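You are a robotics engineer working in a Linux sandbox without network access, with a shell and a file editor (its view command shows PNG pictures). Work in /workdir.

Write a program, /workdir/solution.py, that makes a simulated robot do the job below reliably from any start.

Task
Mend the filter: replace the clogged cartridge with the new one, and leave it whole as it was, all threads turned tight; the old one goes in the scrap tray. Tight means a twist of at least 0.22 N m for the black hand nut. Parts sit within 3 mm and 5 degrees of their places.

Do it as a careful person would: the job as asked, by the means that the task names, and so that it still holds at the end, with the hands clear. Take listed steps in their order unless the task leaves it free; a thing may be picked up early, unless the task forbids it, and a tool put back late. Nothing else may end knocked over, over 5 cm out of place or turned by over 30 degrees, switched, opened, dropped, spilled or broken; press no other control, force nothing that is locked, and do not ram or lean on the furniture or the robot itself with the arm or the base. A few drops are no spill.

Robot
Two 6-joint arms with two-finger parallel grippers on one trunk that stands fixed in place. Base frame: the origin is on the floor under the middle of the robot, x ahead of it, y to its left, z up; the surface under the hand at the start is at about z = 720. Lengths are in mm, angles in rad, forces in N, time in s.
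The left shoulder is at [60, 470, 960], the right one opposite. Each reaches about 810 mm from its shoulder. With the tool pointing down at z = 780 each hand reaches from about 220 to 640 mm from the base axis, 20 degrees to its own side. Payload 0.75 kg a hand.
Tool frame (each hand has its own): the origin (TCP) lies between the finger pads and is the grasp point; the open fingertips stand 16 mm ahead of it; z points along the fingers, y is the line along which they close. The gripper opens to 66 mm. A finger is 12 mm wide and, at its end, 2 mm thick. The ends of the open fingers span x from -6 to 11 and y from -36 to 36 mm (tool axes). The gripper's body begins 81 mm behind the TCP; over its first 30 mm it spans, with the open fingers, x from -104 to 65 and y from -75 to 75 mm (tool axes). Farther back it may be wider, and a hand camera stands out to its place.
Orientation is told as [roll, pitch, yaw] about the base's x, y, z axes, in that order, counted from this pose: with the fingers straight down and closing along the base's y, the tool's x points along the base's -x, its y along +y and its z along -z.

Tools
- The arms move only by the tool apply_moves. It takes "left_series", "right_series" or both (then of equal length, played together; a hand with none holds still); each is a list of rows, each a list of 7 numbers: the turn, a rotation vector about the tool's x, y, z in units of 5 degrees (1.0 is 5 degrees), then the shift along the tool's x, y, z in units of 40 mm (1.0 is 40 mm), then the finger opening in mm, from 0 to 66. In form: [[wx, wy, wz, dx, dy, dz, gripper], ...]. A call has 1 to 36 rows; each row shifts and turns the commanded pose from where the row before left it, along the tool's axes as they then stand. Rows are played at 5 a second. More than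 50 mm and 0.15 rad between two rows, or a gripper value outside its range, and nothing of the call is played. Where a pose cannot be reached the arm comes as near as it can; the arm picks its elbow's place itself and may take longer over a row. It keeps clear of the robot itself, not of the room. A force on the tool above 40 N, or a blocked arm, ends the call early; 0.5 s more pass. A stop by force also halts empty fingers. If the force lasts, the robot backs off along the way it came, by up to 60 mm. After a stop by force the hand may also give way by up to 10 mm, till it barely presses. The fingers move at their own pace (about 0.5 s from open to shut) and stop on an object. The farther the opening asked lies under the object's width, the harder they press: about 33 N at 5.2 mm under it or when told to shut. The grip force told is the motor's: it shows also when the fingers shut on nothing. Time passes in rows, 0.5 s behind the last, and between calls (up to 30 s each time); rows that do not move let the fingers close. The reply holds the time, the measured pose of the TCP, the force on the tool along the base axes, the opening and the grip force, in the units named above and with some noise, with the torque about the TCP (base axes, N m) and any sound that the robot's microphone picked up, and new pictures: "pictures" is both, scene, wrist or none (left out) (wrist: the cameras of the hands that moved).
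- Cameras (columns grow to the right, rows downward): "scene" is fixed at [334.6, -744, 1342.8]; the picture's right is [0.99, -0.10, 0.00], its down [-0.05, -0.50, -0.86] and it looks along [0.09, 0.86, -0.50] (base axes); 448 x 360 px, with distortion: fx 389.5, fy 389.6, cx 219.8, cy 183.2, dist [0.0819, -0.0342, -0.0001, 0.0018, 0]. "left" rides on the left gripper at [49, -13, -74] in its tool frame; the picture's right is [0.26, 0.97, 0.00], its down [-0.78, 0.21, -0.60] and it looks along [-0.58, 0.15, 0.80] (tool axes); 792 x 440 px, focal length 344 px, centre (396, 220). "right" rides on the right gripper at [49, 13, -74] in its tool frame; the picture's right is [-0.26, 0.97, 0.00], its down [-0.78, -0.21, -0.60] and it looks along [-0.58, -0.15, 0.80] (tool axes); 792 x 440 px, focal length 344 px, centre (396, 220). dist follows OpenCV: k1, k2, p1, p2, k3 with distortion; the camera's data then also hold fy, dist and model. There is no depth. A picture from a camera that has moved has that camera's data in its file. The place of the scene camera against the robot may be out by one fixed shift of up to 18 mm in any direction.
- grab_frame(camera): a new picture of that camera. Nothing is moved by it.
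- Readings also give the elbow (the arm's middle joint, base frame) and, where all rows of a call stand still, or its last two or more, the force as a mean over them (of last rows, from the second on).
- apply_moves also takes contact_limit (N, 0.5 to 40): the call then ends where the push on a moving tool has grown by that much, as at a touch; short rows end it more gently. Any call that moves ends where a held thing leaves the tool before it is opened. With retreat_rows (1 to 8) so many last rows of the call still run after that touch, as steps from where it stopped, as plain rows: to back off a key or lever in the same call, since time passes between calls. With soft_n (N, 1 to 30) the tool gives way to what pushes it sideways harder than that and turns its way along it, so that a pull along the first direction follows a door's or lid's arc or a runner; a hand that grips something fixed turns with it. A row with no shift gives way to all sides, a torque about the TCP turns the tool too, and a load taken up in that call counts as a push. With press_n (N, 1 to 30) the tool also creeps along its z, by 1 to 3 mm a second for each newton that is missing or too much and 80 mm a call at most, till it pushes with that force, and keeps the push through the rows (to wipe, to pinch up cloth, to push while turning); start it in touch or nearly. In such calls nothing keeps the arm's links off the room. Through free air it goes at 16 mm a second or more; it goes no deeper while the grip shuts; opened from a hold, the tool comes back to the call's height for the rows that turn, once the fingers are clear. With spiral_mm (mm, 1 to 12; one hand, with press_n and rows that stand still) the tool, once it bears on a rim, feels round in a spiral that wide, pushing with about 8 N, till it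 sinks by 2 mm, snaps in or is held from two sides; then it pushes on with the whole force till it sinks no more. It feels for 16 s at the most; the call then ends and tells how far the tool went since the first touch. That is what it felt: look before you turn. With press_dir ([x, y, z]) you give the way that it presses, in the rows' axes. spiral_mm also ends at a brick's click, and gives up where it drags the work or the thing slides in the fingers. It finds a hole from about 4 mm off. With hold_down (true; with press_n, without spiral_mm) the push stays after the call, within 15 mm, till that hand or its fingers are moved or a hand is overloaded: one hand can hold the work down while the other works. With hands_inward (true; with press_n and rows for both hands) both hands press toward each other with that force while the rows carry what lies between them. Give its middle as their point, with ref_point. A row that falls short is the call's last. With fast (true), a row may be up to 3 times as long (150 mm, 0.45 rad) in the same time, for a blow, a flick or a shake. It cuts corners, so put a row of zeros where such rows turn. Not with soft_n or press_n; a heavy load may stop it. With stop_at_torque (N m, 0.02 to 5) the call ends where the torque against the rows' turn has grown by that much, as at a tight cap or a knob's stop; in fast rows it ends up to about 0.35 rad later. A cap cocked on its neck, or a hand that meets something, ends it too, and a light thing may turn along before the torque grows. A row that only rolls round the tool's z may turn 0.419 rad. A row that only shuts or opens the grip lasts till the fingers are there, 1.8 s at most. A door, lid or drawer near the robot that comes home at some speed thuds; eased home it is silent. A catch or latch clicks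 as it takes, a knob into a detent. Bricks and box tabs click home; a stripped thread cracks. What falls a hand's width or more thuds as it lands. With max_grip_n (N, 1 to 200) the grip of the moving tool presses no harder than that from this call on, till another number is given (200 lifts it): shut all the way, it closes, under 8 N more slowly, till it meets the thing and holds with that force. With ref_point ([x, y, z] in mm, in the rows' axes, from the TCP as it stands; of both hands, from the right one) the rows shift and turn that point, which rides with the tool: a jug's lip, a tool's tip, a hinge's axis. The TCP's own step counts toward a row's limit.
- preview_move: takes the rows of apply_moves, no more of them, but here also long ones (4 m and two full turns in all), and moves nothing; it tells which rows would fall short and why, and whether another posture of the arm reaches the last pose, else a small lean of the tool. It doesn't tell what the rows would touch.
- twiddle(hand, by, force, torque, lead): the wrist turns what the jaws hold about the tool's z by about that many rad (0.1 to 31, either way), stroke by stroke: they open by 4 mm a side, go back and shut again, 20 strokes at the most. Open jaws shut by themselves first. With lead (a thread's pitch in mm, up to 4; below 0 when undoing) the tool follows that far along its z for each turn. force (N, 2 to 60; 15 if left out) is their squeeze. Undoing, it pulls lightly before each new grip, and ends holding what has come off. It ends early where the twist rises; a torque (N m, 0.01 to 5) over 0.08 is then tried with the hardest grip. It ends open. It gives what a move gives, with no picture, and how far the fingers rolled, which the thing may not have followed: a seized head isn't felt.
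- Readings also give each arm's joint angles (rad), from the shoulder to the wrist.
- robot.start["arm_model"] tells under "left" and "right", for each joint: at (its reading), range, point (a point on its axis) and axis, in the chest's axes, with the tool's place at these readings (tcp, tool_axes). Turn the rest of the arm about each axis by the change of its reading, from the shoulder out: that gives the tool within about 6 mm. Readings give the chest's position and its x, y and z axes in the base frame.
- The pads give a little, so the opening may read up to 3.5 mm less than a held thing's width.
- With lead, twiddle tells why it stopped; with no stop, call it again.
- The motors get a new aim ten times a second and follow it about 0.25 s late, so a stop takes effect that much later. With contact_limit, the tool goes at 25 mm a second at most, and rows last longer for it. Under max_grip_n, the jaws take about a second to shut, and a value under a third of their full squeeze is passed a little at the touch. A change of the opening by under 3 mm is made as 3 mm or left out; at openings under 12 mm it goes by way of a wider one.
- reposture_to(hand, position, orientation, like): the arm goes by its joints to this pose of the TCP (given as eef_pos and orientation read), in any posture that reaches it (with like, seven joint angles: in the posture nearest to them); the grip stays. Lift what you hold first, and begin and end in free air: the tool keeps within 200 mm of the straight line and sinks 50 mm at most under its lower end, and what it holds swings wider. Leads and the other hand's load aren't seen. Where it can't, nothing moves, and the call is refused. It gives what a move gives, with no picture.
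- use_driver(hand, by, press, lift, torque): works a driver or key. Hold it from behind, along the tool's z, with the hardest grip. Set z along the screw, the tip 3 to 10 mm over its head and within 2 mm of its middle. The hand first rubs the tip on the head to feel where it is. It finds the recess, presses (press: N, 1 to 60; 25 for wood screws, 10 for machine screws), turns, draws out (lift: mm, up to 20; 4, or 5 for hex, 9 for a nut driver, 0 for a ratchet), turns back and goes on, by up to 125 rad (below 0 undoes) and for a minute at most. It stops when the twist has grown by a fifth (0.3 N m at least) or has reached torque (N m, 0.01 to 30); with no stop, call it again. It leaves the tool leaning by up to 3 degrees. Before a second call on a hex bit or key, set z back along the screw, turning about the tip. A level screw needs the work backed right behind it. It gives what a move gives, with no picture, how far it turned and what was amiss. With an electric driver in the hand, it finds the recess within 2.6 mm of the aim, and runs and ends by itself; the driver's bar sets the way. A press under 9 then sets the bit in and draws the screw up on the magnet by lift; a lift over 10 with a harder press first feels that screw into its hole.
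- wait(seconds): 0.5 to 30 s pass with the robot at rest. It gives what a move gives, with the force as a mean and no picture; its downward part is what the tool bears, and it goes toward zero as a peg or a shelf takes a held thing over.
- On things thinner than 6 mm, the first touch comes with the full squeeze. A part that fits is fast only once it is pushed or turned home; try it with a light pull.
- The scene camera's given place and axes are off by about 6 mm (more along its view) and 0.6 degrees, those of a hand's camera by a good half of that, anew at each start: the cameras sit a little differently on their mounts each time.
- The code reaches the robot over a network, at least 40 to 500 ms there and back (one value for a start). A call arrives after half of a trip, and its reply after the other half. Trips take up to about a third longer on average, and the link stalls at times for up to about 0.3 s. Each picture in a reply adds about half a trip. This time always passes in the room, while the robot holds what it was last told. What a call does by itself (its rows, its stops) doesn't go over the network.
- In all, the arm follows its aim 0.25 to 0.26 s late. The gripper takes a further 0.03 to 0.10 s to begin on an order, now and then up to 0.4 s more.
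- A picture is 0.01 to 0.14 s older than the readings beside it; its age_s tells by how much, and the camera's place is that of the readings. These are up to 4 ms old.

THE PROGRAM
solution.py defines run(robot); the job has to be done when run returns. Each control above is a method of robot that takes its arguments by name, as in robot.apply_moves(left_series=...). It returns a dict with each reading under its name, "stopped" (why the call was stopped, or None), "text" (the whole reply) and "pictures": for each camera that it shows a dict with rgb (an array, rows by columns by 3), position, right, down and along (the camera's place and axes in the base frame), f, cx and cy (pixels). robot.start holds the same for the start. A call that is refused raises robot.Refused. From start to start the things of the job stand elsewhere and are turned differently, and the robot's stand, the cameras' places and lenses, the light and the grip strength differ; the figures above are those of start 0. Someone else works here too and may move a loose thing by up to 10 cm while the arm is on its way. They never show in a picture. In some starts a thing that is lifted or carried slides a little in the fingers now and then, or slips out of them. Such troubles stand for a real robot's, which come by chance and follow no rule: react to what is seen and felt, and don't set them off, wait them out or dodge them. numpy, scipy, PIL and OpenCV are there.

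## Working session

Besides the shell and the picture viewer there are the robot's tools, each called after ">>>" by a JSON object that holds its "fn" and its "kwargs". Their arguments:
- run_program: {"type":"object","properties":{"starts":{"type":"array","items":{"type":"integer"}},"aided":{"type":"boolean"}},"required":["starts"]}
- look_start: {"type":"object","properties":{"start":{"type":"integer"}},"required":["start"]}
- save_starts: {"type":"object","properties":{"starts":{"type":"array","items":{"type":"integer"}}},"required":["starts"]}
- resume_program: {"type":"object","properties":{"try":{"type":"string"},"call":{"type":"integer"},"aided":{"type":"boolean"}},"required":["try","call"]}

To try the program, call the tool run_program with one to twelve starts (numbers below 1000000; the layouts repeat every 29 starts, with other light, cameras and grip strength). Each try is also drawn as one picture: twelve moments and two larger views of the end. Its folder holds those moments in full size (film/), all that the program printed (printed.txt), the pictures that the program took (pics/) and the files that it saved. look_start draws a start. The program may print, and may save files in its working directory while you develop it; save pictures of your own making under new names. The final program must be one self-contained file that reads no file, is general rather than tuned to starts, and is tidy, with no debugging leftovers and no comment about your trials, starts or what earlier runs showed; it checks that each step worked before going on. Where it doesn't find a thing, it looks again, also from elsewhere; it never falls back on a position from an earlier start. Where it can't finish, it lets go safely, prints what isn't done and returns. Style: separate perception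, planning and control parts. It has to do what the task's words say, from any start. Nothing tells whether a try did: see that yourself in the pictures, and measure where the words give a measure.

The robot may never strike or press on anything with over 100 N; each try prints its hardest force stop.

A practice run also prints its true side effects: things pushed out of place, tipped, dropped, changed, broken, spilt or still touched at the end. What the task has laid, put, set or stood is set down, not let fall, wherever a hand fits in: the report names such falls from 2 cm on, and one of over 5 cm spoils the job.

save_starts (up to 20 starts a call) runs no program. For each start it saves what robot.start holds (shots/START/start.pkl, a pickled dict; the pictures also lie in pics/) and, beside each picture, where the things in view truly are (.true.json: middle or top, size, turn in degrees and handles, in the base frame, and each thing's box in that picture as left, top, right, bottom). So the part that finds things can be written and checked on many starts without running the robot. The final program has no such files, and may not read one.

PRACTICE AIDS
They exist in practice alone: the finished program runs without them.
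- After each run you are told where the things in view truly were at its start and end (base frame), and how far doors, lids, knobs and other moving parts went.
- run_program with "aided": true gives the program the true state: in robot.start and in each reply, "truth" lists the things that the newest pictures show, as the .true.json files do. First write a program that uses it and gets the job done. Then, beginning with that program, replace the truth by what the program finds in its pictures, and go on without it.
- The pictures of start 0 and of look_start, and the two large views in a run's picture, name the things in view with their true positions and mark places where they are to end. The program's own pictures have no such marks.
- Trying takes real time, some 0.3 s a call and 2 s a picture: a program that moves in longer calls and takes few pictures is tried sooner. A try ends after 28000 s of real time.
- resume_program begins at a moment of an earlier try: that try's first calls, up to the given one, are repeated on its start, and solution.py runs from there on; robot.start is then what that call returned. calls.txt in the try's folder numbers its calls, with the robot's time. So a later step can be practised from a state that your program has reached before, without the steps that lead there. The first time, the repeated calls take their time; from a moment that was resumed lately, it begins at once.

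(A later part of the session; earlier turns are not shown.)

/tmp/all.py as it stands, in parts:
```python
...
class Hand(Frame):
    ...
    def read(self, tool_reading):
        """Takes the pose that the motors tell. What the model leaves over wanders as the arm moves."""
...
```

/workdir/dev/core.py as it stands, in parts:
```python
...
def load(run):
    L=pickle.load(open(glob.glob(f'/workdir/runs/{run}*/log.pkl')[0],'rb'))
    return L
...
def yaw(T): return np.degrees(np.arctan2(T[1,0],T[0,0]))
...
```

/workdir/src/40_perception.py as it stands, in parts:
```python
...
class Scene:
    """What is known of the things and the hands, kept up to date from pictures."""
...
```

```bash
cd /workdir && cat dev/core.py dev/y9.py dev/w1.py dev/snap.py; ls runs/041_start3009 | head
```

```text
import glob,pickle,sys,json,time
for _f in sorted(glob.glob('/workdir/src/*.py')): exec(compile(open(_f).read(),_f,'exec'))
np.set_printoptions(precision=1, suppress=True, linewidth=200)
def load(run):
    L=pickle.load(open(glob.glob(f'/workdir/runs/{run}*/log.pkl')[0],'rb'))
    return L
def rgb(p): return dict(p,rgb=cv2.imdecode(p['png'],1)[...,::-1].copy()) if 'png' in p else p
def reading(d,h): return pose(d[h+'_eef_pos'],Rotation.from_euler('xyz',d[h+'_orientation']).as_matrix()@FINGERS_DOWN)
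def draw(S,view,things=None,s=1,gain=1.2,label=''):
    im=cv2.resize(np.clip(view.image[...,::-1]*gain,0,255).astype(np.uint8),None,fx=s,fy=s,interpolation=cv2.INTER_CUBIC)
    m=cv2.resize(view.clear.astype(np.uint8),None,fx=s,fy=s)==0; im[m]=im[m]*0.7+np.array([40,0,40])
    things=things or [t for t in S.things.values() if t.known]+[view.hand]
    for t,c,P,px,n in Fit(view,things,S.solids()).arcs():
        d,ok=view.edges(px,n,c.colour,2); ok=ok*(np.abs(d)<1.2)
        for p,o in zip(px,ok): cv2.circle(im,tuple(np.int32(((p+.5)*s-.5)*16)),14,(0,255,0) if o>.9 else (255,200,0) if o else (0,0,255),-1,16,4)
    im=im[::-1,::-1].copy(); cv2.putText(im,label,(3,14),0,.5,(0,255,255),1); return im
def sheet(ims,cols=2,f='/workdir/dev/m.png',sc=1):
    ims=[cv2.resize(i,None,fx=sc,fy=sc,interpolation=cv2.INTER_AREA) for i in ims]
    H=max(i.shape[0] for i in ims);W=max(i.shape[1] for i in ims)
    ims=[np.pad(i,((0,H-i.shape[0]),(0,W-i.shape[1]),(0,0))) for i in ims]
    while len(ims)%cols: ims.append(ims[0]*0)
    cv2.imwrite(f,np.vstack([np.hstack(ims[i:i+cols]) for i in range(0,len(ims),cols)]))
def yaw(T): return np.degrees(np.arctan2(T[1,0],T[0,0]))
def at(L,i):
    """Scene and view at log entry i (a look)."""
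    d=L[i][2]; st=[n['state'] for n in L[i][2].get('notes',[]) if 'state' in n]
    j=i
    while not st: j-=1; st=[n['state'] for n in L[j][2].get('notes',[]) if 'state' in n]
    st=st[-1]; S=Scene(); F=S.belief.frames; S.belief.covariance=st['cov'].astype(float)
    for f,(p,l) in zip(F,st['frames']): f.parent=None if p is None else F[p]; f.local=l
    for t,k in zip(S.things.values(),st['known']): t.known=k
    for h,r,g in zip(S.hands.values(),st['readings'],st['gaps']): h.linkage.reading=r; h.gap=g
    (c,p),=d['pictures'].items()
    if j!=i: return S,S.view(c,rgb(p))
    return S,View(rgb(p),S.hands[c],S.wood[c])
def zoom(S,v,X,half,size=400,over=True,gain=1.6):
    c,z=v.project(np.array(X,float)); w=int(half*v.focal/z); s=size/2/w
    M=np.array([[s,0,size/2-c[0]*s],[0,s,size/2-c[1]*s]]); im=cv2.warpAffine(np.clip(v.image[...,::-1]*gain,0,255).astype(np.uint8),M,(size,size),flags=cv2.INTER_CUBIC)
    if over:
        for t,col,P,px,n in Fit(v,[t for t in S.things.values() if t.known],S.solids()).arcs():
            d,ok=v.edges(px,n,col.colour,2); ok=ok*(np.abs(d)<1.2)
            for p,o in zip(px,ok): cv2.circle(im,tuple(np.int32((M@np.r_[p,1])*16)),18,(0,255,0) if o>.9 else (255,200,0) if o else (0,0,255),-1,16,4)
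    return im[::-1,::-1].copy()
exec(open('/workdir/dev/core.py').read()); exec(open('/workdir/dev/devfit.py').read().split('def snapshot')[0])
# replay looks from the state before them: y9.py RUN [seek=name] looks...
L=load(sys.argv[1]); seek=[a[5:] for a in sys.argv[2:] if a.startswith('seek=')]; ims=[]
def before(L,i):
    j=i-1
    while not [n for n in L[j][2].get('notes',[]) if 'state' in n]: j-=1
    S,_=at(L,j)
    for h in HANDS: S.hands[h].read(reading(L[i-1][2] if 'left_eef_pos' in L[i-1][2] else L[i-2][2],h)); S.hands[h].gap=float((L[i-1][2] if 'left_eef_pos' in L[i-1][2] else L[i-2][2])[h+'_finger_gap'])
    (c,p),=L[i][2]['pictures'].items(); return S,S.view(c,rgb(p))
for i in [int(a) for a in sys.argv[2:] if a.isdigit()]:
    S,v=before(L,i); FITS.clear(); t0=time.time(); S.observe(v)
    for n in seek:
        t=[t for k,t in S.things.items() if k.startswith(n)][0]
        if t.known: S.forget(t)
        print("found",S.search(v,t),t.middle(),"lean %.0f head %.0f"%(np.degrees(lean(t.pose())),np.degrees(bearing((0,0),t.pose()[:3,2]))))
    print(i,len(FITS)," | ".join(sorted(FITS[3:],key=lambda f:-float(f.split()[-2]))[:8]),*['[%s %s %.1f]'%(t.name[:3],t.position()+t.pose()[:3,2]*t.height/2,np.degrees(lean(t.pose()))) for t in S.things.values() if isinstance(t.parent,Hand)],'%.1fs'%(time.time()-t0))
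    ims.append(draw(S,v,label=str(i)))
sheet(ims,sc=.7)
exec(open('/workdir/dev/y9.py').read().split('for i in [int')[0])
for i in [int(a) for a in sys.argv[2:] if a.isdigit()]:
    S,v=before(L,i); t=[t for k,t in S.things.items() if k.startswith(seek[0])][0]
    S.forget(t); S.observe(v); FITS.clear(); t0=time.time()
    print(i,"found",S.search(v,t),t.middle(),"lean %.0f head %.0f"%(np.degrees(lean(t.pose())),np.degrees(bearing((0,0),t.pose()[:3,2]))),len(FITS)," | ".join(f[4:] for f in sorted(FITS,key=lambda f:-float(f.split()[-2]))[:6]),'%.1fs'%(time.time()-t0))
    ims+= [zoom(S,v,t.middle(),t.height*.6+20,300,o,2.2) for o in (False,True)]
sheet(ims,cols=4)
# usage: snap.py RUN INDEX  -> dev/snapdata.py holding the state at that look
exec(open('/workdir/dev/core.py').read())
import base64,zlib
L=load(sys.argv[1]); i=int(sys.argv[2]); st=[n['state'] for n in L[i][2]['notes'] if 'state' in n][-1]
if 'arms' not in st:
    cmd={}
    for nm,kw,d in L[:i+1]:
        if nm=='reposture_to': cmd[kw['hand']]=pose(kw['position'],Rotation.from_euler('xyz',kw['orientation']).as_matrix()@FINGERS_DOWN)
        if nm=='apply_moves':
            for h in HANDS:
                for r in kw.get(h+'_series',[]): cmd[h]=cmd[h]@pose(np.array(r[3:6])*40,np.array(r[:3])*np.radians(5))
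    st['arms']=[dict(command=cmd[h],command_known=True,opening=float(round(g))) for h,g in zip(HANDS,st['gaps'])]
    bare=False
    for j in range(8,30):
        if L[j][2].get('notes'):
            S,v=at(L,j); px=v.project(S.cells)[0]; bare=bare|(v.shows(px)&(sample(v.maps['wood'],px)>.7))
    st['bare']=bare; st['wood']=S.wood
def plain(x):
    if isinstance(x,np.ndarray): return ('nd',x.tolist(),str(x.dtype))
    if isinstance(x,np.generic): return x.item()
    if isinstance(x,dict): return {k:plain(v) for k,v in x.items()}
    if isinstance(x,(list,tuple)): return [plain(v) for v in x]
    return x
open('/workdir/dev/snapdata.py','w').write('''import base64,zlib
def unplain(x):
    if isinstance(x,tuple): return np.array(x[1],x[2])
    if isinstance(x,dict): return {k:unplain(v) for k,v in x.items()}
    if isinstance(x,list): return [unplain(v) for v in x]
    return x
SNAP=unplain(pickle.loads(zlib.decompress(base64.b64decode(%r))))
'''%base64.b64encode(zlib.compress(pickle.dumps(plain(st),2))))
cv2.imwrite('/workdir/dev/bare.png',cv2.resize(st['bare'].astype(np.uint8)*255,None,fx=5,fy=5,interpolation=0))
calls.txt
film
film.png
log.pkl
pics
printed.txt
solution.py
trace.txt
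```

```bash
cd /workdir && export OMP_NUM_THREADS=1 && cat dev/devfit.py && python3 dev/tr.py 041_start3009 78 135 | cut -c1-200
```

```text
np.set_printoptions(precision=1, suppress=True, linewidth=200)
_run0=Fit.run; FITS=[]
def _run(s,*a,**k):
    r=_run0(s,*a,**k)
    if r is not None and not (r and isinstance(s.things[0],Hand)): FITS.append('%s%s %d %.2f %.1f'%(s.things[0].name[:4].strip(),'' if r else ' NO',s.count,s.support,s.surprise))
    return r
Fit.run=_run
def snapshot(J):
    S=J.scene
    return dict(cov=S.belief.covariance.copy(),frames=[(S.belief.frames.index(f.parent) if f.parent else None,f.local) for f in S.belief.frames],known=[t.known for t in S.things.values()],
        readings=[h.linkage.reading for h in S.hands.values()],gaps=[h.gap for h in S.hands.values()],bare=S.bare.copy(),wood=dict(S.wood),
        arms=[{k:np.copy(v) if isinstance(v,np.ndarray) else v for k,v in vars(a).items() if k not in('rig','hand')} for a in J.arms.values()])
def restore(J,st):
    S=J.scene; F=S.belief.frames; S.belief.covariance=st['cov'].astype(float)
    for f,(p,l) in zip(F,st['frames']): f.parent=None if p is None else F[p]; f.local=l
    for t,k in zip(S.things.values(),st['known']): t.known=k
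    for h,r,g in zip(S.hands.values(),st['readings'],st['gaps']): h.linkage.reading=r; h.gap=g
    S.bare=st['bare']; S.wood=st['wood']
    for a,v in zip(J.arms.values(),st['arms']): vars(a).update(v)
_look0=Looking.look
def _look(s,arm,*a,**k):
    FITS.clear(); r=_look0(s,arm,*a,**k); rb=s.rig.robot
    print('#%d'%(len(rb.log)-1),arm.side[0],' | '.join(FITS[:9]),*['  [%s %s lean %.1f]'%(t.name[:4],t.position()-s.base.position(),np.degrees(lean(t.pose()))) for t in s.scene.things.values() if isinstance(t.parent,Hand)])
    if VERBOSE: truth(s.rig,VERBOSE)
    rb.note(state=snapshot(s))
    return r
Looking.look=_look
VERBOSE=[]
def traced(cls,*names):
    for n in names:
        def wrap(f,n=n):
            def g(s,*a,**k):
                rig=s.rig; tag=' '.join(str(getattr(x,'name',getattr(x,'side',''))) if not isinstance(x,(int,float)) else '%.2f'%x for x in a)
                if cls is not Arm: print('#%d t%.0f > %s %s'%(len(rig.robot.log)-1,rig.reply['clock'],n,tag))
                r=f(s,*a,**k)
                if cls is Arm: state(s,'%s %s -> %s'%(n,tag,str(r)[:60]))
                elif isinstance(r,(bool,float,np.bool_)): print('    < %s %s'%(n,r))
                return r
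            return g
        if hasattr(cls,n): setattr(cls,n,wrap(getattr(cls,n)))
def show(S,names):
    for n in names:
        t=S.things[n]; print('   ',n,t.position(),'yaw %.1f'%np.degrees(np.arctan2(t.pose()[1,0],t.pose()[0,0])))
def truth(rig,names):
    d=rig.robot.log[-1][2]; ts=d.get('truth',[]); b=[t for t in ts if 'base' in t['name']]; o=np.zeros(3)
    if b: y=np.radians(b[0]['yaw']); o=np.array(b[0]['centre'])-rot(UP*y)@[43.3,9,77]
    print('      T',*['%s %s y%s t%s |'%(t['name'][:9],np.array(t['centre'])-(o if 'base' not in t['name'] else 0),t['yaw'],t.get('tilt')) for t in ts if 'centre' in t and any(n in t['name'] for n in names)])
def state(arm,tag=''):
    print('#%d'%(len(arm.rig.robot.log)-1),tag,arm.hand.position(),'Fz',arm.value('ft_force')[2],'Tz',arm.value('wrist_torque')[2],'gap',arm.hand.gap,'q5 %.3f'%arm.hand.linkage.reading[5],(arm.rig.reply['stopped'] or '')[:120])
78 l n2 roll 0.00 g0 pos [432.8 63.5 885 ] F [6 -6 1.] Tz 0.01 q5 -2.61 gap 34.8 
79 l n5 roll -0.00 g0 pos [433 63.6 884.9] F [-9 9 11.] Tz 0.01 q5 -2.61 gap 34.8 
80 l n6 roll -0.45 g0 pos [433.5 63.9 884.7] F [-2 2 14.] Tz -0.09 q5 -2.18 gap 34.8 
81 l n1 roll 0.01 g0 pos [433.5 63.8 884.8] F [2 -2 2.] Tz -0.02 q5 -2.17 gap 34.8 
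82 l n2 roll 0.00 g52 pos [433.4 63.9 884.8] F [5 -5 1.] Tz -0.02 q5 -2.17 gap 51.8 
83 reposture_to
84 l n1 roll -0.28 g52 pos [434.2 62.6 886.2] F [-2 3 -2.] Tz -0.02 q5 -1.90 gap 51.8 
85 look l rod [431.1 63.5 720 ] y-61 t0 N [431 63 877.] y-36 t0 H [431 63 805.] y-61 t0 est [432.2 61 ] y-61 nh 0.0
86 l n4 roll 0.01 g52 pos [431.2 62.5 880.9] F [10 -11 -1.] Tz 0.00 q5 -1.90 gap 51.8 
87 l n4 roll -0.00 g52 pos [431.2 62.8 883 ] F [6 -6 -2.] Tz 0.02 q5 -1.90 gap 51.8 
88 l n4 roll 0.00 g52 pos [432.4 63.7 885.3] F [7 -7 -1.] Tz 0.02 q5 -1.90 gap 51.8 
89 l n2 roll 0.00 g0 pos [432.4 63.8 885.3] F [9 -10 -1.] Tz -0.01 q5 -1.90 gap 35.8 
90 l n11 roll -4.48 g0 pos [431.1 62.8 886.5] F [-1 1 -0.] Tz 0.00 q5 2.56 gap 35.8 
91 l n2 roll 0.00 g52 pos [432.3 62.5 887.2] F [6 -6 0.] Tz 0.01 q5 2.58 gap 51.6 
92 l n13 roll 5.19 g52 pos [432.5 63.4 885.5] F [8 -8 -0.] Tz -0.05 q5 -2.61 gap 51.6 
93 look l rod [430.1 63.5 720 ] y-61 t0 N [430 63 878.] y-140 t0 H [430 63 805.] y-61 t0 est [431.8 61.2] y-61 nh 1.0
94 l n4 roll 0.00 g52 pos [430.9 65.1 885 ] F [10 -13 -0.] Tz -0.01 q5 -2.61 gap 51.6 
95 l n4 roll -0.00 g52 pos [431.7 64.3 885.2] F [9 -10 0.] Tz -0.03 q5 -2.61 gap 51.6 
96 l n4 roll 0.00 g52 pos [431.4 64.6 885.5] F [2 -2 -2.] Tz -0.06 q5 -2.62 gap 51.6 
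97 l n4 roll 0.00 g52 pos [430.4 65.3 885.2] F [-5 6 -4.] Tz -0.01 q5 -2.62 gap 51.6 
98 l n4 roll -0.00 g52 pos [430.6 63.7 884.7] F [15 -17 -0.] Tz 0.01 q5 -2.62 gap 51.6 
99 l n2 roll 0.00 g0 pos [430.6 63.8 884.7] F [13 -14 1.] Tz -0.01 q5 -2.62 gap 35.5 
100 l n13 roll -5.20 g0 pos [428.3 64 885.4] F [-10 11 -2.] Tz -0.06 q5 2.57 gap 35.5 
101 l n2 roll 0.00 g52 pos [428.2 64.1 885.2] F [5 -6 1.] Tz -0.04 q5 2.57 gap 51.6 
102 l n13 roll 5.19 g52 pos [429.1 64 886.2] F [3 -3 -2.] Tz 0.00 q5 -2.60 gap 51.6 
103 look l rod [427.1 63.8 720 ] y7 t0 N [428 64 879.] y157 t0 H [428 64 805.] y7 t0 est [429.8 61.6] y7 nh 1.9
104 l n4 roll -0.00 g52 pos [428 64.8 887.1] F [-2 2 -3.] Tz -0.02 q5 -2.60 gap 51.6 
105 l n4 roll 0.00 g52 pos [428.2 64.6 887.4] F [4 -4 -1.] Tz -0.04 q5 -2.60 gap 51.6 
106 l n2 roll 0.00 g0 pos [428.1 64.3 887.5] F [3 -5 0.] Tz 0.02 q5 -2.60 gap 35.5 
107 l n13 roll -5.20 g0 pos [427.9 63.7 888.6] F [-10 11 -1.] Tz -0.06 q5 2.59 gap 35.3 
108 l n2 roll 0.00 g52 pos [427.8 63.8 888.5] F [4 -5 1.] Tz -0.02 q5 2.59 gap 52.3 
109 l n13 roll 5.20 g52 pos [428.7 63.4 890.2] F [4 -5 1.] Tz -0.01 q5 -2.59 gap 52.3 
110 look l rod [426.4 63.1 720 ] y8 t0 N [427 63 880.] y94 t0 H [428 63 805.] y8 t0 est [429.4 61.3] y8 nh 3.0
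111 l n2 roll 0.00 g0 pos [428.8 63.6 889.2] F [-7 8 0.] Tz 0.03 q5 -2.60 gap 35.0 
112 l n13 roll -5.20 g0 pos [427.7 62.7 890 ] F [8 -10 4.] Tz -0.01 q5 2.59 gap 35.0 
113 l n2 roll 0.00 g52 pos [427.6 62.8 890 ] F [3 -4 1.] Tz -0.06 q5 2.59 gap 52.1 
114 l n13 roll 5.20 g52 pos [428.3 63 890.8] F [-2 2 -0.] Tz -0.04 q5 -2.59 gap 52.1 
115 look l rod [426.4 63.1 720 ] y8 t0 N [427 63 881.] y31 t0 H [427 63 805.] y8 t0 est [429.3 61.5] y8 nh 4.0
116 l n4 roll -0.01 g52 pos [428.2 63.7 892.4] F [-10 11 -4.] Tz -0.01 q5 -2.60 gap 52.1 
117 l n2 roll 0.00 g0 pos [428.5 63.9 892.5] F [-2 3 -0.] Tz 0.02 q5 -2.60 gap 34.8 
118 l n13 roll -5.20 g0 pos [427.8 62.6 893.5] F [5 -5 2.] Tz -0.02 q5 2.60 gap 34.8 
119 l n2 roll 0.00 g52 pos [427.7 62.8 893.7] F [-7 7 -3.] Tz 0.04 q5 2.61 gap 51.8 
120 l n13 roll 5.22 g52 pos [427.9 63.1 893.8] F [3 -3 1.] Tz 0.02 q5 -2.60 gap 51.8 
121 look l rod [426.4 63.1 720 ] y8 t0 N [427 63 882.] y-32 t0 H [427 63 805.] y8 t0 est [429.3 61.4] y8 nh 5.0
122 l n4 roll -0.01 g52 pos [428 63.7 895.2] F [-12 12 -4.] Tz -0.01 q5 -2.60 gap 51.8 
123 l n4 roll 0.00 g52 pos [428.1 63.6 894 ] F [-2 2 -2.] Tz -0.03 q5 -2.60 gap 51.8 
124 l n4 roll -0.00 g52 pos [427.5 63.5 893 ] F [-2 3 -3.] Tz -0.01 q5 -2.60 gap 51.8 
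125 l n2 roll 0.00 g0 pos [427.2 63.9 893.2] F [-15 17 -2.] Tz 0.02 q5 -2.60 gap 34.8 
126 l n13 roll -5.20 g0 pos [427.5 63.5 894.4] F [-9 9 -0.] Tz -0.06 q5 2.58 gap 34.8 
127 l n2 roll 0.00 g52 pos [427.5 63.6 894.3] F [2 -4 2.] Tz 0.01 q5 2.59 gap 51.8 
128 l n13 roll 5.20 g52 pos [428.9 62.8 895 ] F [-8 8 -2.] Tz 0.05 q5 -2.60 gap 51.8 
129 look l rod [426.4 63.1 720 ] y8 t0 N [427 64 883.] y-94 t0 H [427 64 805.] y8 t0 est [429.2 61.7] y8 nh 6.0
130 l n4 roll -0.00 g52 pos [428.4 63.3 894.1] F [6 -7 1.] Tz -0.01 q5 -2.60 gap 51.8 
131 l n2 roll 0.00 g0 pos [428.5 63.4 894.1] F [-8 8 -0.] Tz -0.02 q5 -2.60 gap 34.8 
132 l n13 roll -5.20 g0 pos [427.6 62.8 894.9] F [-0 0 -2.] Tz -0.05 q5 2.59 gap 34.8 
133 l n2 roll 0.00 g52 pos [427.5 63.1 894.9] F [3 -3 0.] Tz -0.04 q5 2.59 gap 51.8 
134 l n13 roll 5.20 g52 pos [428.7 63.1 895.1] F [9 -10 2.] Tz -0.01 q5 -2.59 gap 51.8 
```

```bash
cd /workdir && export OMP_NUM_THREADS=1 && cat > dev/q1.py <<'E'
exec(open('/workdir/dev/core.py').read())
import os
S=Scene(); kb=S.belief.frames.index(S.things['base']); kn=S.belief.frames.index(S.things['nut'])
for f in sorted(glob.glob('/workdir/runs/0[34]*/log.pkl')):
    try: L=pickle.load(open(f,'rb'))
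    except Exception: continue
    ys=[];last=None;out=[]
    for i,(nm,kw,d) in enumerate(L):
        for n in d.get('notes',[]):
            if 'state' in n and n['state']['known'][0]:
                fr=n['state']['frames']; y=yaw(fr[kb][1]); p=fr[kb][1][:2,3]
                if i>25:
                    ys.append((y,*p))
                    if last is not None:
                        dy=(y-last[0]+180)%360-180; dp=np.linalg.norm(p-last[1])
                        if abs(dy)>4 or dp>6: out.append('#%d %+.0f/%.0f(nh%.0f)'%(i,dy,dp,fr[kn][1][2,3]-144 if fr[kn][0]==kb else -9))
                    last=(y,p)
    if len(ys)>40: print(f.split('/')[3][:14],'end %+.0f'%((ys[-1][0]-ys[0][0]+180)%360-180),'%.0f'%np.hypot(ys[-1][1]-ys[0][1],ys[-1][2]-ys[0][2]),*out[:9])
E
python3 dev/q1.py; cat runs/041_start3009/printed.txt | cut -c1-1500
```

```text
031_start1016 end -1 3 #56 -1/22(nh-0) #420 -1/19(nh0)
031_start1018 end +2 10 #113 +5/4(nh6) #434 -15/6(nh0)
031_start1019 end -7 5
031_start1021 end -8 17 #54 -1/16(nh-0) #439 +0/11(nh-0)
031_start1022 end -1 4
031_start1023 end +7 6
031_start1024 end +14 3 #96 +4/2(nh6) #374 +5/2(nh1)
031_start1025 end -1 4 #297 +0/20(nh-9) #306 -0/20(nh-9)
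032_start1022 end +2 3
032_start1025 end +13 1 #158 +9/1(nh-9)
033_start10 end +3 1
033_start2 end +1 2
033_start8 end +10 6 #81 +4/1(nh3)
034_start10 end +3 17 #305 +2/17(nh-9)
035_start1026 end +4 6 #55 -1/16(nh-0) #125 +26/1(nh-9) #396 -23/5(nh0) #411 -0/12(nh-0)
035_start1028 end +3 4
035_start1029 end -1 7
035_start1031 end -1 6
035_start1032 end +5 12
035_start1033 end -4 13 #59 -0/20(nh-0) #475 +0/13(nh0)
035_start1034 end +1 6 #423 -15/5(nh1)
035_start1035 end +2 21 #39 +1/13(nh-0) #126 -0/15(nh-9) #141 +0/14(nh-9)
035_start1036 end +4 4
035_start1038 end +9 10
035_start1039 end +12 13 #33 +1/11(nh-0) #102 +4/4(nh5)
035_start1042 end -7 13
036_start10 end -1 20 #46 -1/15(nh-9) #49 +1/15(nh-9) #148 +0/18(nh-9)
038_start1036 end +0 2
039_start1036 end -3 9
040_start2000 end +7 4
040_start2001 end +2 11 #104 +13/2(nh5) #439 -20/1(nh0)
040_start2002 end +1 4 #55 -1/23(nh-0) #418 -0/19(nh0)
040_start2003 end +1 3
040_start2004 end +10 5
040_start2005 end +1 3
040_start2006 end -1 9 #57 +0/29(nh-0) #424 -0/23(nh0)
040_start2007 end -4 6 #57 -1/14(nh-0) #428 +1/10(nh0)
040_start2008 end -1 8
040_start2009 end +7 4
040_start2010 end +12 6 #373 +5/2(nh1)
040_start2011 end +1 1
041_start3001 end +3 7
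041_start3002 end +6 12 #52 +1/43(nh-0) #579 +0/39(nh-0)
041_start3003 end +1 2 #281 +0/12(nh-9) #293 +0/11(nh-9)
041_start3004 end +6 8
041_start3005 end -2 10 #57 -1/19(nh-0) #525 -0/13(nh-0)
041_start3006 end +5 43 #74 +6/3(nh1) #80 +8/4(nh2) #97 +2/8(nh4) #124 +28/1(nh-9) #256 -1/8(nh-9) #280 +0/8(nh-9) #555 -30/1(nh0)
041_start3007 end -11 2 #468 -5/1(nh2)
041_start3008 end -0 5
041_start3009 end +68 35 #58 -1/33(nh-0) #103 +68/2(nh2)
041_start3010 end -62 18 #38 +1/8(nh-0) #139 -67/4(nh-9)
settles [11  6  3  4  1  1] calls 400 t 862.0
Trouble: the housing is not seen | The found [764, -568, 749] t90 true [269, 184, 779] t0 @299 | Trouble: the housing is not seen | The found [759, -566, 750] t89 true [269, 184, 779] t0 @328 | Trouble: the housing is not seen | The found [766, -570, 748] t91 true [269, 184, 779] t0 @358 | Trouble: the housing is not seen | The found [763, -568, 749] t90 true [269, 184, 779] t0 @390 | Trouble: the housing is not seen | Not done: put the housing on; do the nut up tight; put the filter back in its place; get the hands clear.
AT ['#271', '#302', '#331', '#361']
```

```bash
cd /workdir && export OMP_NUM_THREADS=1 && python3 dev/tr.py 041_start3010 112 160 | cut -c1-190; grep -n -A45 '^#13[0-9]' runs/041_start3010/trace.txt | cut -c1-170 | head -60
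```

```text
112 r n11 roll 0.37 g66 pos [270.6 -317 1062.1] F [-2 -2 -3.] Tz 0.00 q5 0.01 gap 66.0 
113 l n5 roll 0.00 g0 pos [338.4 17.2 937.2] F [3 -4 -1.] Tz 0.03 q5 2.57 gap 35.7 
114 l n2 roll 0.00 g42 pos [337.6 17.9 937.4] F [-3 3 -4.] Tz -0.02 q5 2.57 gap 42.6 
115 l n2 roll 0.00 g0 pos [338 18 937.7] F [5 -8 1.] Tz 0.01 q5 2.57 gap 0.0 
116 reposture_to
117 l n2 roll 0.00 g66 pos [338.1 17 937.5] F [4 -6 2.] Tz 0.01 q5 2.57 gap 65.7 
118 reposture_to
119 r n2 roll 0.00 g66 pos [271 -317.1 1062.8] F [2 1 0.] Tz -0.02 q5 0.01 gap 66.0 
120 l n24 roll 2.60 g66 pos [206.3 145.8 1084.6] F [-1 -0 -1.] Tz 0.03 q5 0.09 gap 65.7 
121 look l rod [343.1 19.6 720 ] y-82 t0 N [343 19 884.] y87 t0 H [343 19 805.] y-82 t0 est [340 19.2] y-82 nh 7.7
122 reposture_to
123 l n12 roll 0.00 g66 pos [337.8 19.4 999.7] F [-6 10 -3.] Tz 0.04 q5 -0.02 gap 65.7 
124 look l rod [343.1 19.6 720 ] y-82 t0 N [343 19 884.] y87 t0 H [343 19 805.] y-82 t0 est [339.9 19.3] y-82 nh 8.0
125 l n6 roll -0.01 g66 pos [337.7 18.8 931.8] F [-3 4 -2.] Tz 0.00 q5 -0.03 gap 65.7 
126 look l rod [343.1 19.6 720 ] y-82 t0 N [343 19 884.] y87 t0 H [343 19 805.] y-82 t0 est [339.9 19.3] y-82 nh 8.2
127 l n6 roll -0.00 g66 pos [337.9 18.6 908.7] F [-4 7 0.] Tz 0.01 q5 -0.02 gap 65.7 
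128 l n4 roll -0.00 g66 pos [337.9 18 903 ] F [-9 12 -3.] Tz 0.04 q5 -0.03 gap 65.7 
129 l n4 roll 0.00 g66 pos [338.2 17.5 901.7] F [-1 2 -1.] Tz 0.02 q5 -0.03 gap 65.7 
130 r n11 roll -0.36 g66 pos [171.2 -197.5 969.1] F [1 2 -3.] Tz 0.06 q5 0.43 gap 66.0 
131 look r rod [343.1 19.6 720 ] y-82 t0 N [343 19 884.] y87 t0 H [343 19 805.] y-82 t0 est [340 19.3] y-82 nh 8.1
132 l n2 roll 0.00 g52 pos [338.2 18.3 901.5] F [-7 12 -1.] Tz 0.06 q5 -0.03 gap 51.9 
133 l n7 roll 2.59 g52 pos [338.5 17.4 902.1] F [2 -3 2.] Tz -0.03 q5 -2.62 gap 51.9 
134 look l rod [343.1 19.6 720 ] y-82 t0 N [343 19 884.] y87 t0 H [343 19 805.] y-82 t0 est [340 19.3] y-82 nh 7.8
135 l n4 roll -0.01 g52 pos [338.7 17.9 899.9] F [4 -5 1.] Tz -0.02 q5 -2.62 gap 51.9 
136 l n2 roll 0.00 g0 pos [338.5 17.7 899.9] F [-4 6 -1.] Tz 0.03 q5 -2.62 gap 35.4 
137 l n13 roll -5.20 g0 pos [335.8 15.7 899.6] F [5 -8 3.] Tz -0.44 q5 2.54 gap 35.4 
138 l n6 roll 0.05 g0 pos [335.7 15.6 906 ] F [2 -4 -1.] Tz 0.02 q5 2.55 gap 35.4 
139 look r rod [339 20.6 720 ] y-148 t0 N [340 18 891.] y21 t2 H [338 20 805.] y-148 t0 est [335.9 20.8] y-148 nh -122.0
140 l n5 roll -0.00 g0 pos [336.2 15.7 902.1] F [2 -2 3.] Tz 0.00 q5 2.55 gap 35.4 
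141 l n2 roll 0.00 g52 pos [336.2 15.8 902 ] F [-1 -0 0.] Tz 0.00 q5 2.55 gap 52.2 
142 l n13 roll 5.17 g52 pos [336.4 15.3 901.3] F [3 -6 2.] Tz -0.03 q5 -2.62 gap 52.2 
143 look l rod [339 20.6 720 ] y-148 t0 N [300 254 733.] y68 t180 H [338 20 805.] y-148 t0 est [336 20.2] y-148 nh 7.9
144 l n4 roll -0.00 g52 pos [334.9 17.9 900.1] F [1 -1 -1.] Tz 0.03 q5 -2.62 gap 52.2 
145 l n2 roll 0.00 g0 pos [335.4 18.2 900 ] F [3 -3 1.] Tz -0.03 q5 -2.62 gap 0.0 
146 reposture_to
147 l n2 roll 0.00 g66 pos [335.6 17.4 899.8] F [5 -8 2.] Tz -0.04 q5 -2.62 gap 66.0 
148 l n8 roll 0.01 g66 pos [335.2 18.9 965.7] F [5 -7 0.] Tz 0.02 q5 -2.62 gap 66.0 
149 reposture_to
150 r n2 roll 0.00 g66 pos [171.2 -197.5 970.2] F [3 2 -0.] Tz -0.03 q5 0.45 gap 66.0 
151 r n12 roll 0.36 g66 pos [270.3 -317.1 1060.6] F [-1 -0 -5.] Tz -0.05 q5 0.01 gap 66.0 
152 l n26 roll -2.60 g66 pos [203.3 148 1084.5] F [-2 4 -3.] Tz -0.01 q5 0.10 gap 66.0 
153 look l rod [339 20.6 720 ] y-148 t0 N [300 254 733.] y68 t180 H [338 20 805.] y-148 t0 est [336 20.2] y-148 nh 7.9
154 l n11 roll -0.40 g66 pos [266.3 316.9 1066.2] F [-0 1 1.] Tz -0.06 q5 -0.04 gap 66.0 
155 r n11 roll -0.24 g66 pos [281.6 -142.3 1081.5] F [-5 -6 -6.] Tz -0.02 q5 0.13 gap 66.0 
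156 look r rod [339 20.6 720 ] y-148 t0 N [300 254 733.] y68 t180 H [338 20 805.] y-148 t0 est [336 20.2] y-148 nh 7.9
157 r n9 roll 0.36 g66 pos [386.6 -243.4 1081.4] F [-9 -5 -7.] Tz 0.03 q5 0.13 gap 66.0 
158 look r rod [339 20.6 720 ] y-148 t0 N [300 254 733.] y68 t180 H [338 20 805.] y-148 t0 est [336 20.2] y-148 nh 7.9
159 r n9 roll -0.12 g66 pos [270.1 -316.8 1062.5] F [0 1 2.] Tz 0.01 q5 0.01 gap 66.0 
44:#131 r base 165 0.93 0.7 | new 28 0.86 0.4 | tray 35 0.86 0.5
45:#131 t276 > undo left
46:#134 l base 421 0.81 1.2
47:#137 t288 > lift left nut
48:#139 r base 155 0.46 2.6 | base NO 158 0.49 0.5 | base 153 0.92 0.7 | new 60 0.84 1.0 | tray 36 0.88 0.6   [nut [  2.   -1.8 158.2] lean 0.3]
49-    < lift False
50-#143 l base 465 0.59 1.6 | base NO 466 0.60 1.4 | base NO 466 0.60 1.4
51-Trouble: the base is not where the fingers sought the nut
52-#145 t305 > recover 
53-#153 l new 73 0.75 0.2 | tray 118 0.71 0.3
54-#156 r new 77 0.87 0.2 | tray 80 0.88 0.4
55-#158 r 
56-#161 l tray 136 0.69 1.6 | tray NO 136 0.76 0.4
57-#164 r new 70 0.85 0.7
58-#167 l new 71 0.75 0.4 | tray 73 0.81 0.8
59-#170 r new 48 0.96 0.8
60-#172 r new 102 0.85 0.4 | tray 50 0.78 0.5 | base 145 0.41 0.7 | base 145 0.39 0.2
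61-#175 l new 71 0.67 0.4 | new NO 71 0.67 0.1 | tray 28 0.71 0.2
62-#178 r new 78 0.93 0.5 | tray 77 0.90 0.5 | base NO 58 0.24 0.6
63-#180 r new 42 0.85 0.3 | tray 25 1.00 0.2 | base NO 78 0.08 0.5
64-#183 l new 88 0.71 0.7 | tray 118 0.64 1.4 | tray NO 118 0.60 0.3 | base NO 40 0.04 0.2
65-#186 r new 65 0.94 0.7 | tray 66 0.92 0.3 | base 148 0.76 0.3 | base 148 0.76 0.2
66-#186 t409 > approach left nut 
67-#190 l base 316 0.67 1.1 | base NO 316 0.68 0.7 | base NO 317 0.67 2.0 | new 88 0.79 0.1 | tray 81 0.98 1.2
68-#192 l base 364 0.58 0.5 | base NO 363 0.58 0.4 | base NO 363 0.58 0.4 | new 84 0.83 0.6 | tray 62 0.95 0.8
69-    < approach True
70-#196 r base 159 0.87 0.5 | new 60 0.89 0.4 | tray 34 0.90 0.4
71-#196 t434 > undo left
72-#199 l base 469 0.57 1.1 | base NO 469 0.58 1.2 | base NO 469 0.58 1.2
73-Trouble: the base is not where the fingers sought the nut
74-#200 t442 > recover 
75-#208 l new 74 0.74 0.2 | tray 122 0.70 0.2 | tray NO 122 0.72 0.2
76-#211 r new 77 0.90 0.3 | tray 77 0.88 0.3
77-#213 r 
78-#216 l tray 136 0.76 1.3
79-#219 r new 70 0.90 0.5
80-#222 l new 70 0.77 0.2 | tray 72 0.78 0.6
81-#225 r new 45 0.96 0.5
82-#227 r new 103 0.85 0.5 | tray 52 0.79 0.4 | base 110 0.52 1.4 | base 113 0.52 0.1
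83-#230 l new 71 0.65 0.4 | new NO 71 0.65 0.1 | tray 28 0.70 0.3
84-#233 r new 78 0.89 0.3 | tray 77 0.90 0.4 | base NO 57 0.25 0.7
85-#235 r new 43 0.88 0.1 | tray 25 1.00 0.2
86-#238 l new 87 0.71 0.4 | tray 117 0.69 1.0 | tray NO 117 0.57 0.1 | base NO 45 0.04 0.2
87-#241 r new 65 0.94 0.6 | tray 66 0.91 0.3 | base 146 0.76 0.3 | base 145 0.76 0.2
88-#241 t542 > approach left nut 
89-#245 l base 323 0.67 0.8 | base NO 323 0.67 0.5 | base NO 323 0.67 1.9 | new 89 0.78 0.1 | tray 81 0.96 1.3
90-#247 l base 369 0.58 0.5 | base NO 366 0.58 0.5 | base NO 366 0.58 0.5 | new 83 0.85 0.6 | tray 64 0.95 0.7
91-    < approach True
92-#251 r base 159 0.83 0.5 | new 58 0.89 0.5 | tray 34 0.88 0.5
93-#251 t567 > undo left
```

```bash
cd /workdir && export OMP_NUM_THREADS=1 && python3 dev/tr.py 041_start3006 62 130 | cut -c1-170 | grep -v 'g52 ' 
```

```text
62 r n2 roll 0.00 g0 pos [373.6 -44.7 882.5] F [-6 -9 0.] Tz 0.04 q5 2.62 gap 33.8 
63 r n5 roll -0.00 g0 pos [373.8 -44.6 882.3] F [-2 -3 10.] Tz 0.05 q5 2.62 gap 33.8 
64 r n6 roll -0.45 g0 pos [375.1 -44.3 882.2] F [-5 -7 9.] Tz -0.07 q5 2.17 gap 33.8 
65 r n1 roll 0.00 g0 pos [375.1 -44.4 882.3] F [-10 -14 1.] Tz -0.05 q5 2.17 gap 33.8 
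68 look r rod [376.5 -47.8 720 ] y-77 t0 N [377 -48 877.] y-52 t0 H [377 -48 805.] y-77 t0 est [374.1 -52 ] y-78 nh 0.2
70 r n2 roll 0.00 g0 pos [373.8 -44.1 882.8] F [-6 -8 0.] Tz 0.03 q5 0.86 gap 34.8 
71 r n9 roll -3.46 g0 pos [376.4 -44.2 884 ] F [9 11 3.] Tz -0.03 q5 -2.59 gap 34.5 
74 look r rod [378.1 -50.6 720 ] y-72 t0 N [378 -51 878.] y147 t0 H [378 -52 805.] y-72 t0 est [372.5 -55 ] y-72 nh 0.8
76 r n2 roll 0.00 g0 pos [373.4 -48.2 882.5] F [-9 -11 -0.] Tz 0.08 q5 2.59 gap 34.5 
77 r n13 roll -5.20 g0 pos [374.3 -49 883.7] F [-5 -8 -0.] Tz -0.08 q5 -2.59 gap 34.5 
80 look r rod [377.9 -54 720 ] y-64 t0 N [378 -55 879.] y84 t0 H [377 -55 805.] y-63 t0 est [372 -58.7] y-64 nh 1.8
83 r n2 roll 0.00 g0 pos [373.2 -52.4 883.3] F [-4 -5 0.] Tz -0.01 q5 2.59 gap 34.2 
84 r n13 roll -5.20 g0 pos [375.7 -51.9 884.8] F [7 6 3.] Tz -0.01 q5 -2.60 gap 34.2 
87 look r rod [377.3 -58.8 720 ] y-48 t0 N [378 -59 880.] y22 t0 H [378 -60 805.] y-48 t0 est [372 -62.8] y-63 nh 2.7
93 r n2 roll 0.00 g0 pos [373.6 -57.3 884.3] F [0 1 -0.] Tz -0.06 q5 2.59 gap 34.2 
94 r n13 roll -5.20 g0 pos [368.5 -54 885.3] F [4 6 2.] Tz -0.03 q5 -2.60 gap 34.0 
97 look r rod [370.2 -61.1 720 ] y-43 t0 N [370 -61 881.] y-40 t0 H [370 -61 805.] y-45 t0 est [364.2 -65 ] y-61 nh 3.8
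101 r n2 roll 0.00 g0 pos [365.9 -58.9 884.8] F [1 1 1.] Tz 0.00 q5 2.61 gap 34.0 
102 r n13 roll -5.20 g0 pos [363.6 -57.7 886 ] F [6 10 2.] Tz -0.09 q5 -2.57 gap 34.0 
105 look r rod [365.7 -64.7 720 ] y-39 t0 N [366 -65 882.] y-103 t0 H [366 -65 805.] y-41 t0 est [360.5 -67.7] y-60 nh 5.1
109 r n2 roll 0.00 g0 pos [361.9 -60.9 887.3] F [4 4 0.] Tz 0.01 q5 2.60 gap 34.2 
110 r n13 roll -5.20 g0 pos [360.4 -60.8 888.5] F [-1 0 1.] Tz -0.06 q5 -2.60 gap 34.2 
113 look r rod [363 -66.1 720 ] y-37 t0 N [363 -67 883.] y-166 t0 H [363 -67 805.] y-38 t0 est [357.4 -70.2] y-61 nh 5.9
115 r n2 roll 0.00 g0 pos [359.4 -63.8 886.8] F [6 8 -1.] Tz 0.08 q5 2.60 gap 33.5 
116 r n13 roll -5.20 g0 pos [357.4 -62.7 888.4] F [3 4 0.] Tz -0.06 q5 -2.58 gap 33.5 
119 look r rod [360.1 -69.2 720 ] y-34 t0 N [360 -69 884.] y131 t0 H [360 -69 805.] y-36 t0 est [354.3 -72.7] y-61 nh 7.0
121 r n2 roll 0.00 g0 pos [355.9 -64.9 889.5] F [3 4 -1.] Tz -0.02 q5 2.60 gap 33.5 
122 r n13 roll -5.20 g0 pos [353.9 -64.5 890.4] F [6 7 1.] Tz 0.02 q5 -2.59 gap 33.5 
123 r n6 roll 0.00 g0 pos [353 -65.5 899.5] F [4 5 -2.] Tz 0.02 q5 -2.59 gap 33.5 
124 look l rod [356.5 -70.7 720 ] y-32 t0 N [357 -70 894.] y69 t1 H [356 -71 805.] y-34 t0 est [354.2 -73.2] y-33 nh -122.2
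125 r n7 roll -0.00 g0 pos [352.7 -65.2 912.4] F [-4 -6 -4.] Tz -0.01 q5 -2.59 gap 33.5 
126 look l rod [356.5 -70.7 720 ] y-32 t0 N [356 -70 907.] y69 t1 H [356 -71 805.] y-34 t0 est [353.9 -73.3] y-33 nh -122.2
127 r n4 roll 0.00 g0 pos [354.7 -63.3 910.6] F [6 7 0.] Tz 0.00 q5 -2.59 gap 33.5 
128 look r rod [356.5 -70.7 720 ] y-32 t0 N [358 -68 905.] y69 t0 H [356 -71 805.] y-34 t0 est [352 -71.9] y-33 nh -122.9
129 reposture_to
```

```bash
cd /workdir && export OMP_NUM_THREADS=1 && sed -n 1,48p runs/041_start3006/trace.txt | cut -c1-170; python3 dev/y9.py 041_start3006 68 74 87 113
```

```text
#23 l tray 85 0.77 1.9 | tray 85 0.68 1.9 | tray NO 82 0.16 0.5 | tray 85 0.63 2.1 | new 62 0.30 0.4 | new 62 0.31 0.6 | new NO 51 0.21 0.5 | new 62 0.31 0.6
#24 r new 72 0.92 0.7 | new 62 0.31 0.5 | new NO 62 0.27 0.2 | new NO 129 0.09 1.3
#26 r new 50 0.81 1.0 | tray 80 0.86 1.2 | base 221 0.53 1.1 | base 267 0.91 0.8 | base 214 0.56 1.2 | base 268 0.91 0.9
#30 l base 253 0.82 1.3 | new 72 0.78 0.5 | tray 113 0.65 0.8 | tray NO 113 0.67 0.5
#32 l base 349 0.88 1.4 | new 92 0.83 0.4 | tray 67 0.72 0.4
#35 l base 368 0.87 0.8
#37 l base 347 0.85 0.9 | new 94 0.84 0.3 | tray 93 0.78 1.9
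#40 r base 250 0.91 2.0 | new 27 0.81 0.1 | tray 62 0.87 0.1
#42 r base 329 0.91 1.9 | new 136 0.87 0.5 | tray 93 0.89 0.3
#44 r base 347 0.87 3.3 | new 93 0.85 0.7 | tray 39 0.89 0.5
#46 r base 354 0.88 1.2 | tray 106 0.86 0.4
#46 t98 > approach right nut 
#49 r base 365 0.89 2.0 | new 132 0.86 0.4 | tray 109 0.88 0.2
#51 r base 405 0.85 1.1 | new 125 0.84 0.8 | tray 120 0.85 0.1
    < approach True
#56 l base 190 0.77 0.9 | new 69 0.79 0.4 | tray 106 0.90 0.2
#56 t111 > undo right
#56 t111 > break_loose right
#59 r base NO 474 0.82 7.2 | base 471 0.84 1.2 | new NO 87 0.10 0.3 | new 85 0.70 0.5
#68 r base 490 0.85 5.3 | new 106 0.85 0.7
#74 r base NO 468 0.79 6.4 | base 468 0.79 2.7 | base 468 0.79 2.7 | new 87 0.66 1.6 | new NO 87 0.67 0.2
#80 r base NO 485 0.81 8.4 | base 485 0.80 4.5 | new 89 0.67 1.6 | new NO 87 0.27 0.3
#87 r base 426 0.65 4.3 | base NO 488 0.70 5.8 | base NO 486 0.68 4.0 | new 100 0.67 1.5 | new NO 99 0.67 0.2
   settle failed 5 [-0.8 -1.  -1.7]
#97 r base NO 424 0.65 6.7 | base 424 0.65 1.5 | base NO 419 0.59 4.2 | new 110 0.67 0.3 | new NO 110 0.66 0.2
#105 r base 407 0.65 4.5 | base NO 410 0.66 1.3 | base NO 458 0.71 2.1 | new 111 0.68 1.1 | new NO 111 0.69 0.2
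#113 r base 394 0.66 4.1 | base NO 393 0.67 1.2 | base NO 441 0.66 1.5 | new 111 0.71 1.2
#119 r base 390 0.62 4.3 | base NO 387 0.63 2.6 | base NO 432 0.64 1.8 | new 112 0.74 1.0
#122 t232 > lift right nut
#124 l base 147 0.42 1.0 | base 179 0.74 4.7 | base 181 0.75 0.4 | new 68 0.72 2.8 | tray 106 0.91 0.3   [nut [ -0.5   0.7 160.7] lean 0.3]
#126 l base 183 0.75 0.2 | new 68 0.76 2.0 | tray 106 0.91 0.4   [nut [ -0.2   1.1 173.6] lean 0.3]
#128 r base 268 0.81 3.5 | nut 103 0.65 2.7 | nut NO 107 0.61 0.9 | nut NO 107 0.61 2.5 | nut NO 100 0.24 1.7   [nut [  2.8   2.2 172.2] lean 0.4]
    < lift True
#128 t239 > park right nut 
#128 t239 > carry right nut 
#132 r base 103 0.91 2.4 | nut 106 0.63 1.0 | nut NO 112 0.67 1.0 | nut NO 107 0.57 2.0 | nut NO 100 0.39 3.7   [nut [  58.3 -227.3  167.2] lean 0.1]
#132 t250 > set_down right nut 
#134 r nut 108 0.60 0.7 | nut NO 105 0.51 0.8 | nut NO 107 0.52 1.8 | nut NO 96 0.35 3.1   [nut [  58.3 -224.6   47.1] lean 0.4]
#139 lower  20.00 -> True [ 409.6 -297.1  741.1] Fz -4.3 Tz -0.04 gap 33.5 q5 -0.065 
#139 t262 > let_go right nut
#143 r nut 133 0.63 0.2 | nut NO 133 0.63 0.2 | new 103 0.76 1.1
#143 t266 > take housing
#143 t266 > approach right housing 
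#146 r base 246 0.92 4.0 | new 60 0.84 2.1 | tray 98 0.88 1.5
#148 r base 340 0.92 2.4 | tray 108 0.86 1.1
    < approach True
#154 l base 154 0.71 0.5 | nut 26 0.84 0.5 | new 70 0.86 1.2 | tray 83 0.87 0.3
#155 t286 > lift right housing
68 4 new 106 0.86 2.7 1.6s
74 5 new 88 0.65 1.5 | new NO 86 0.32 0.3 1.6s
87 5 new 101 0.68 0.5 | new NO 99 0.67 0.1 1.5s
113 4 new 111 0.71 0.5 1.4s
```

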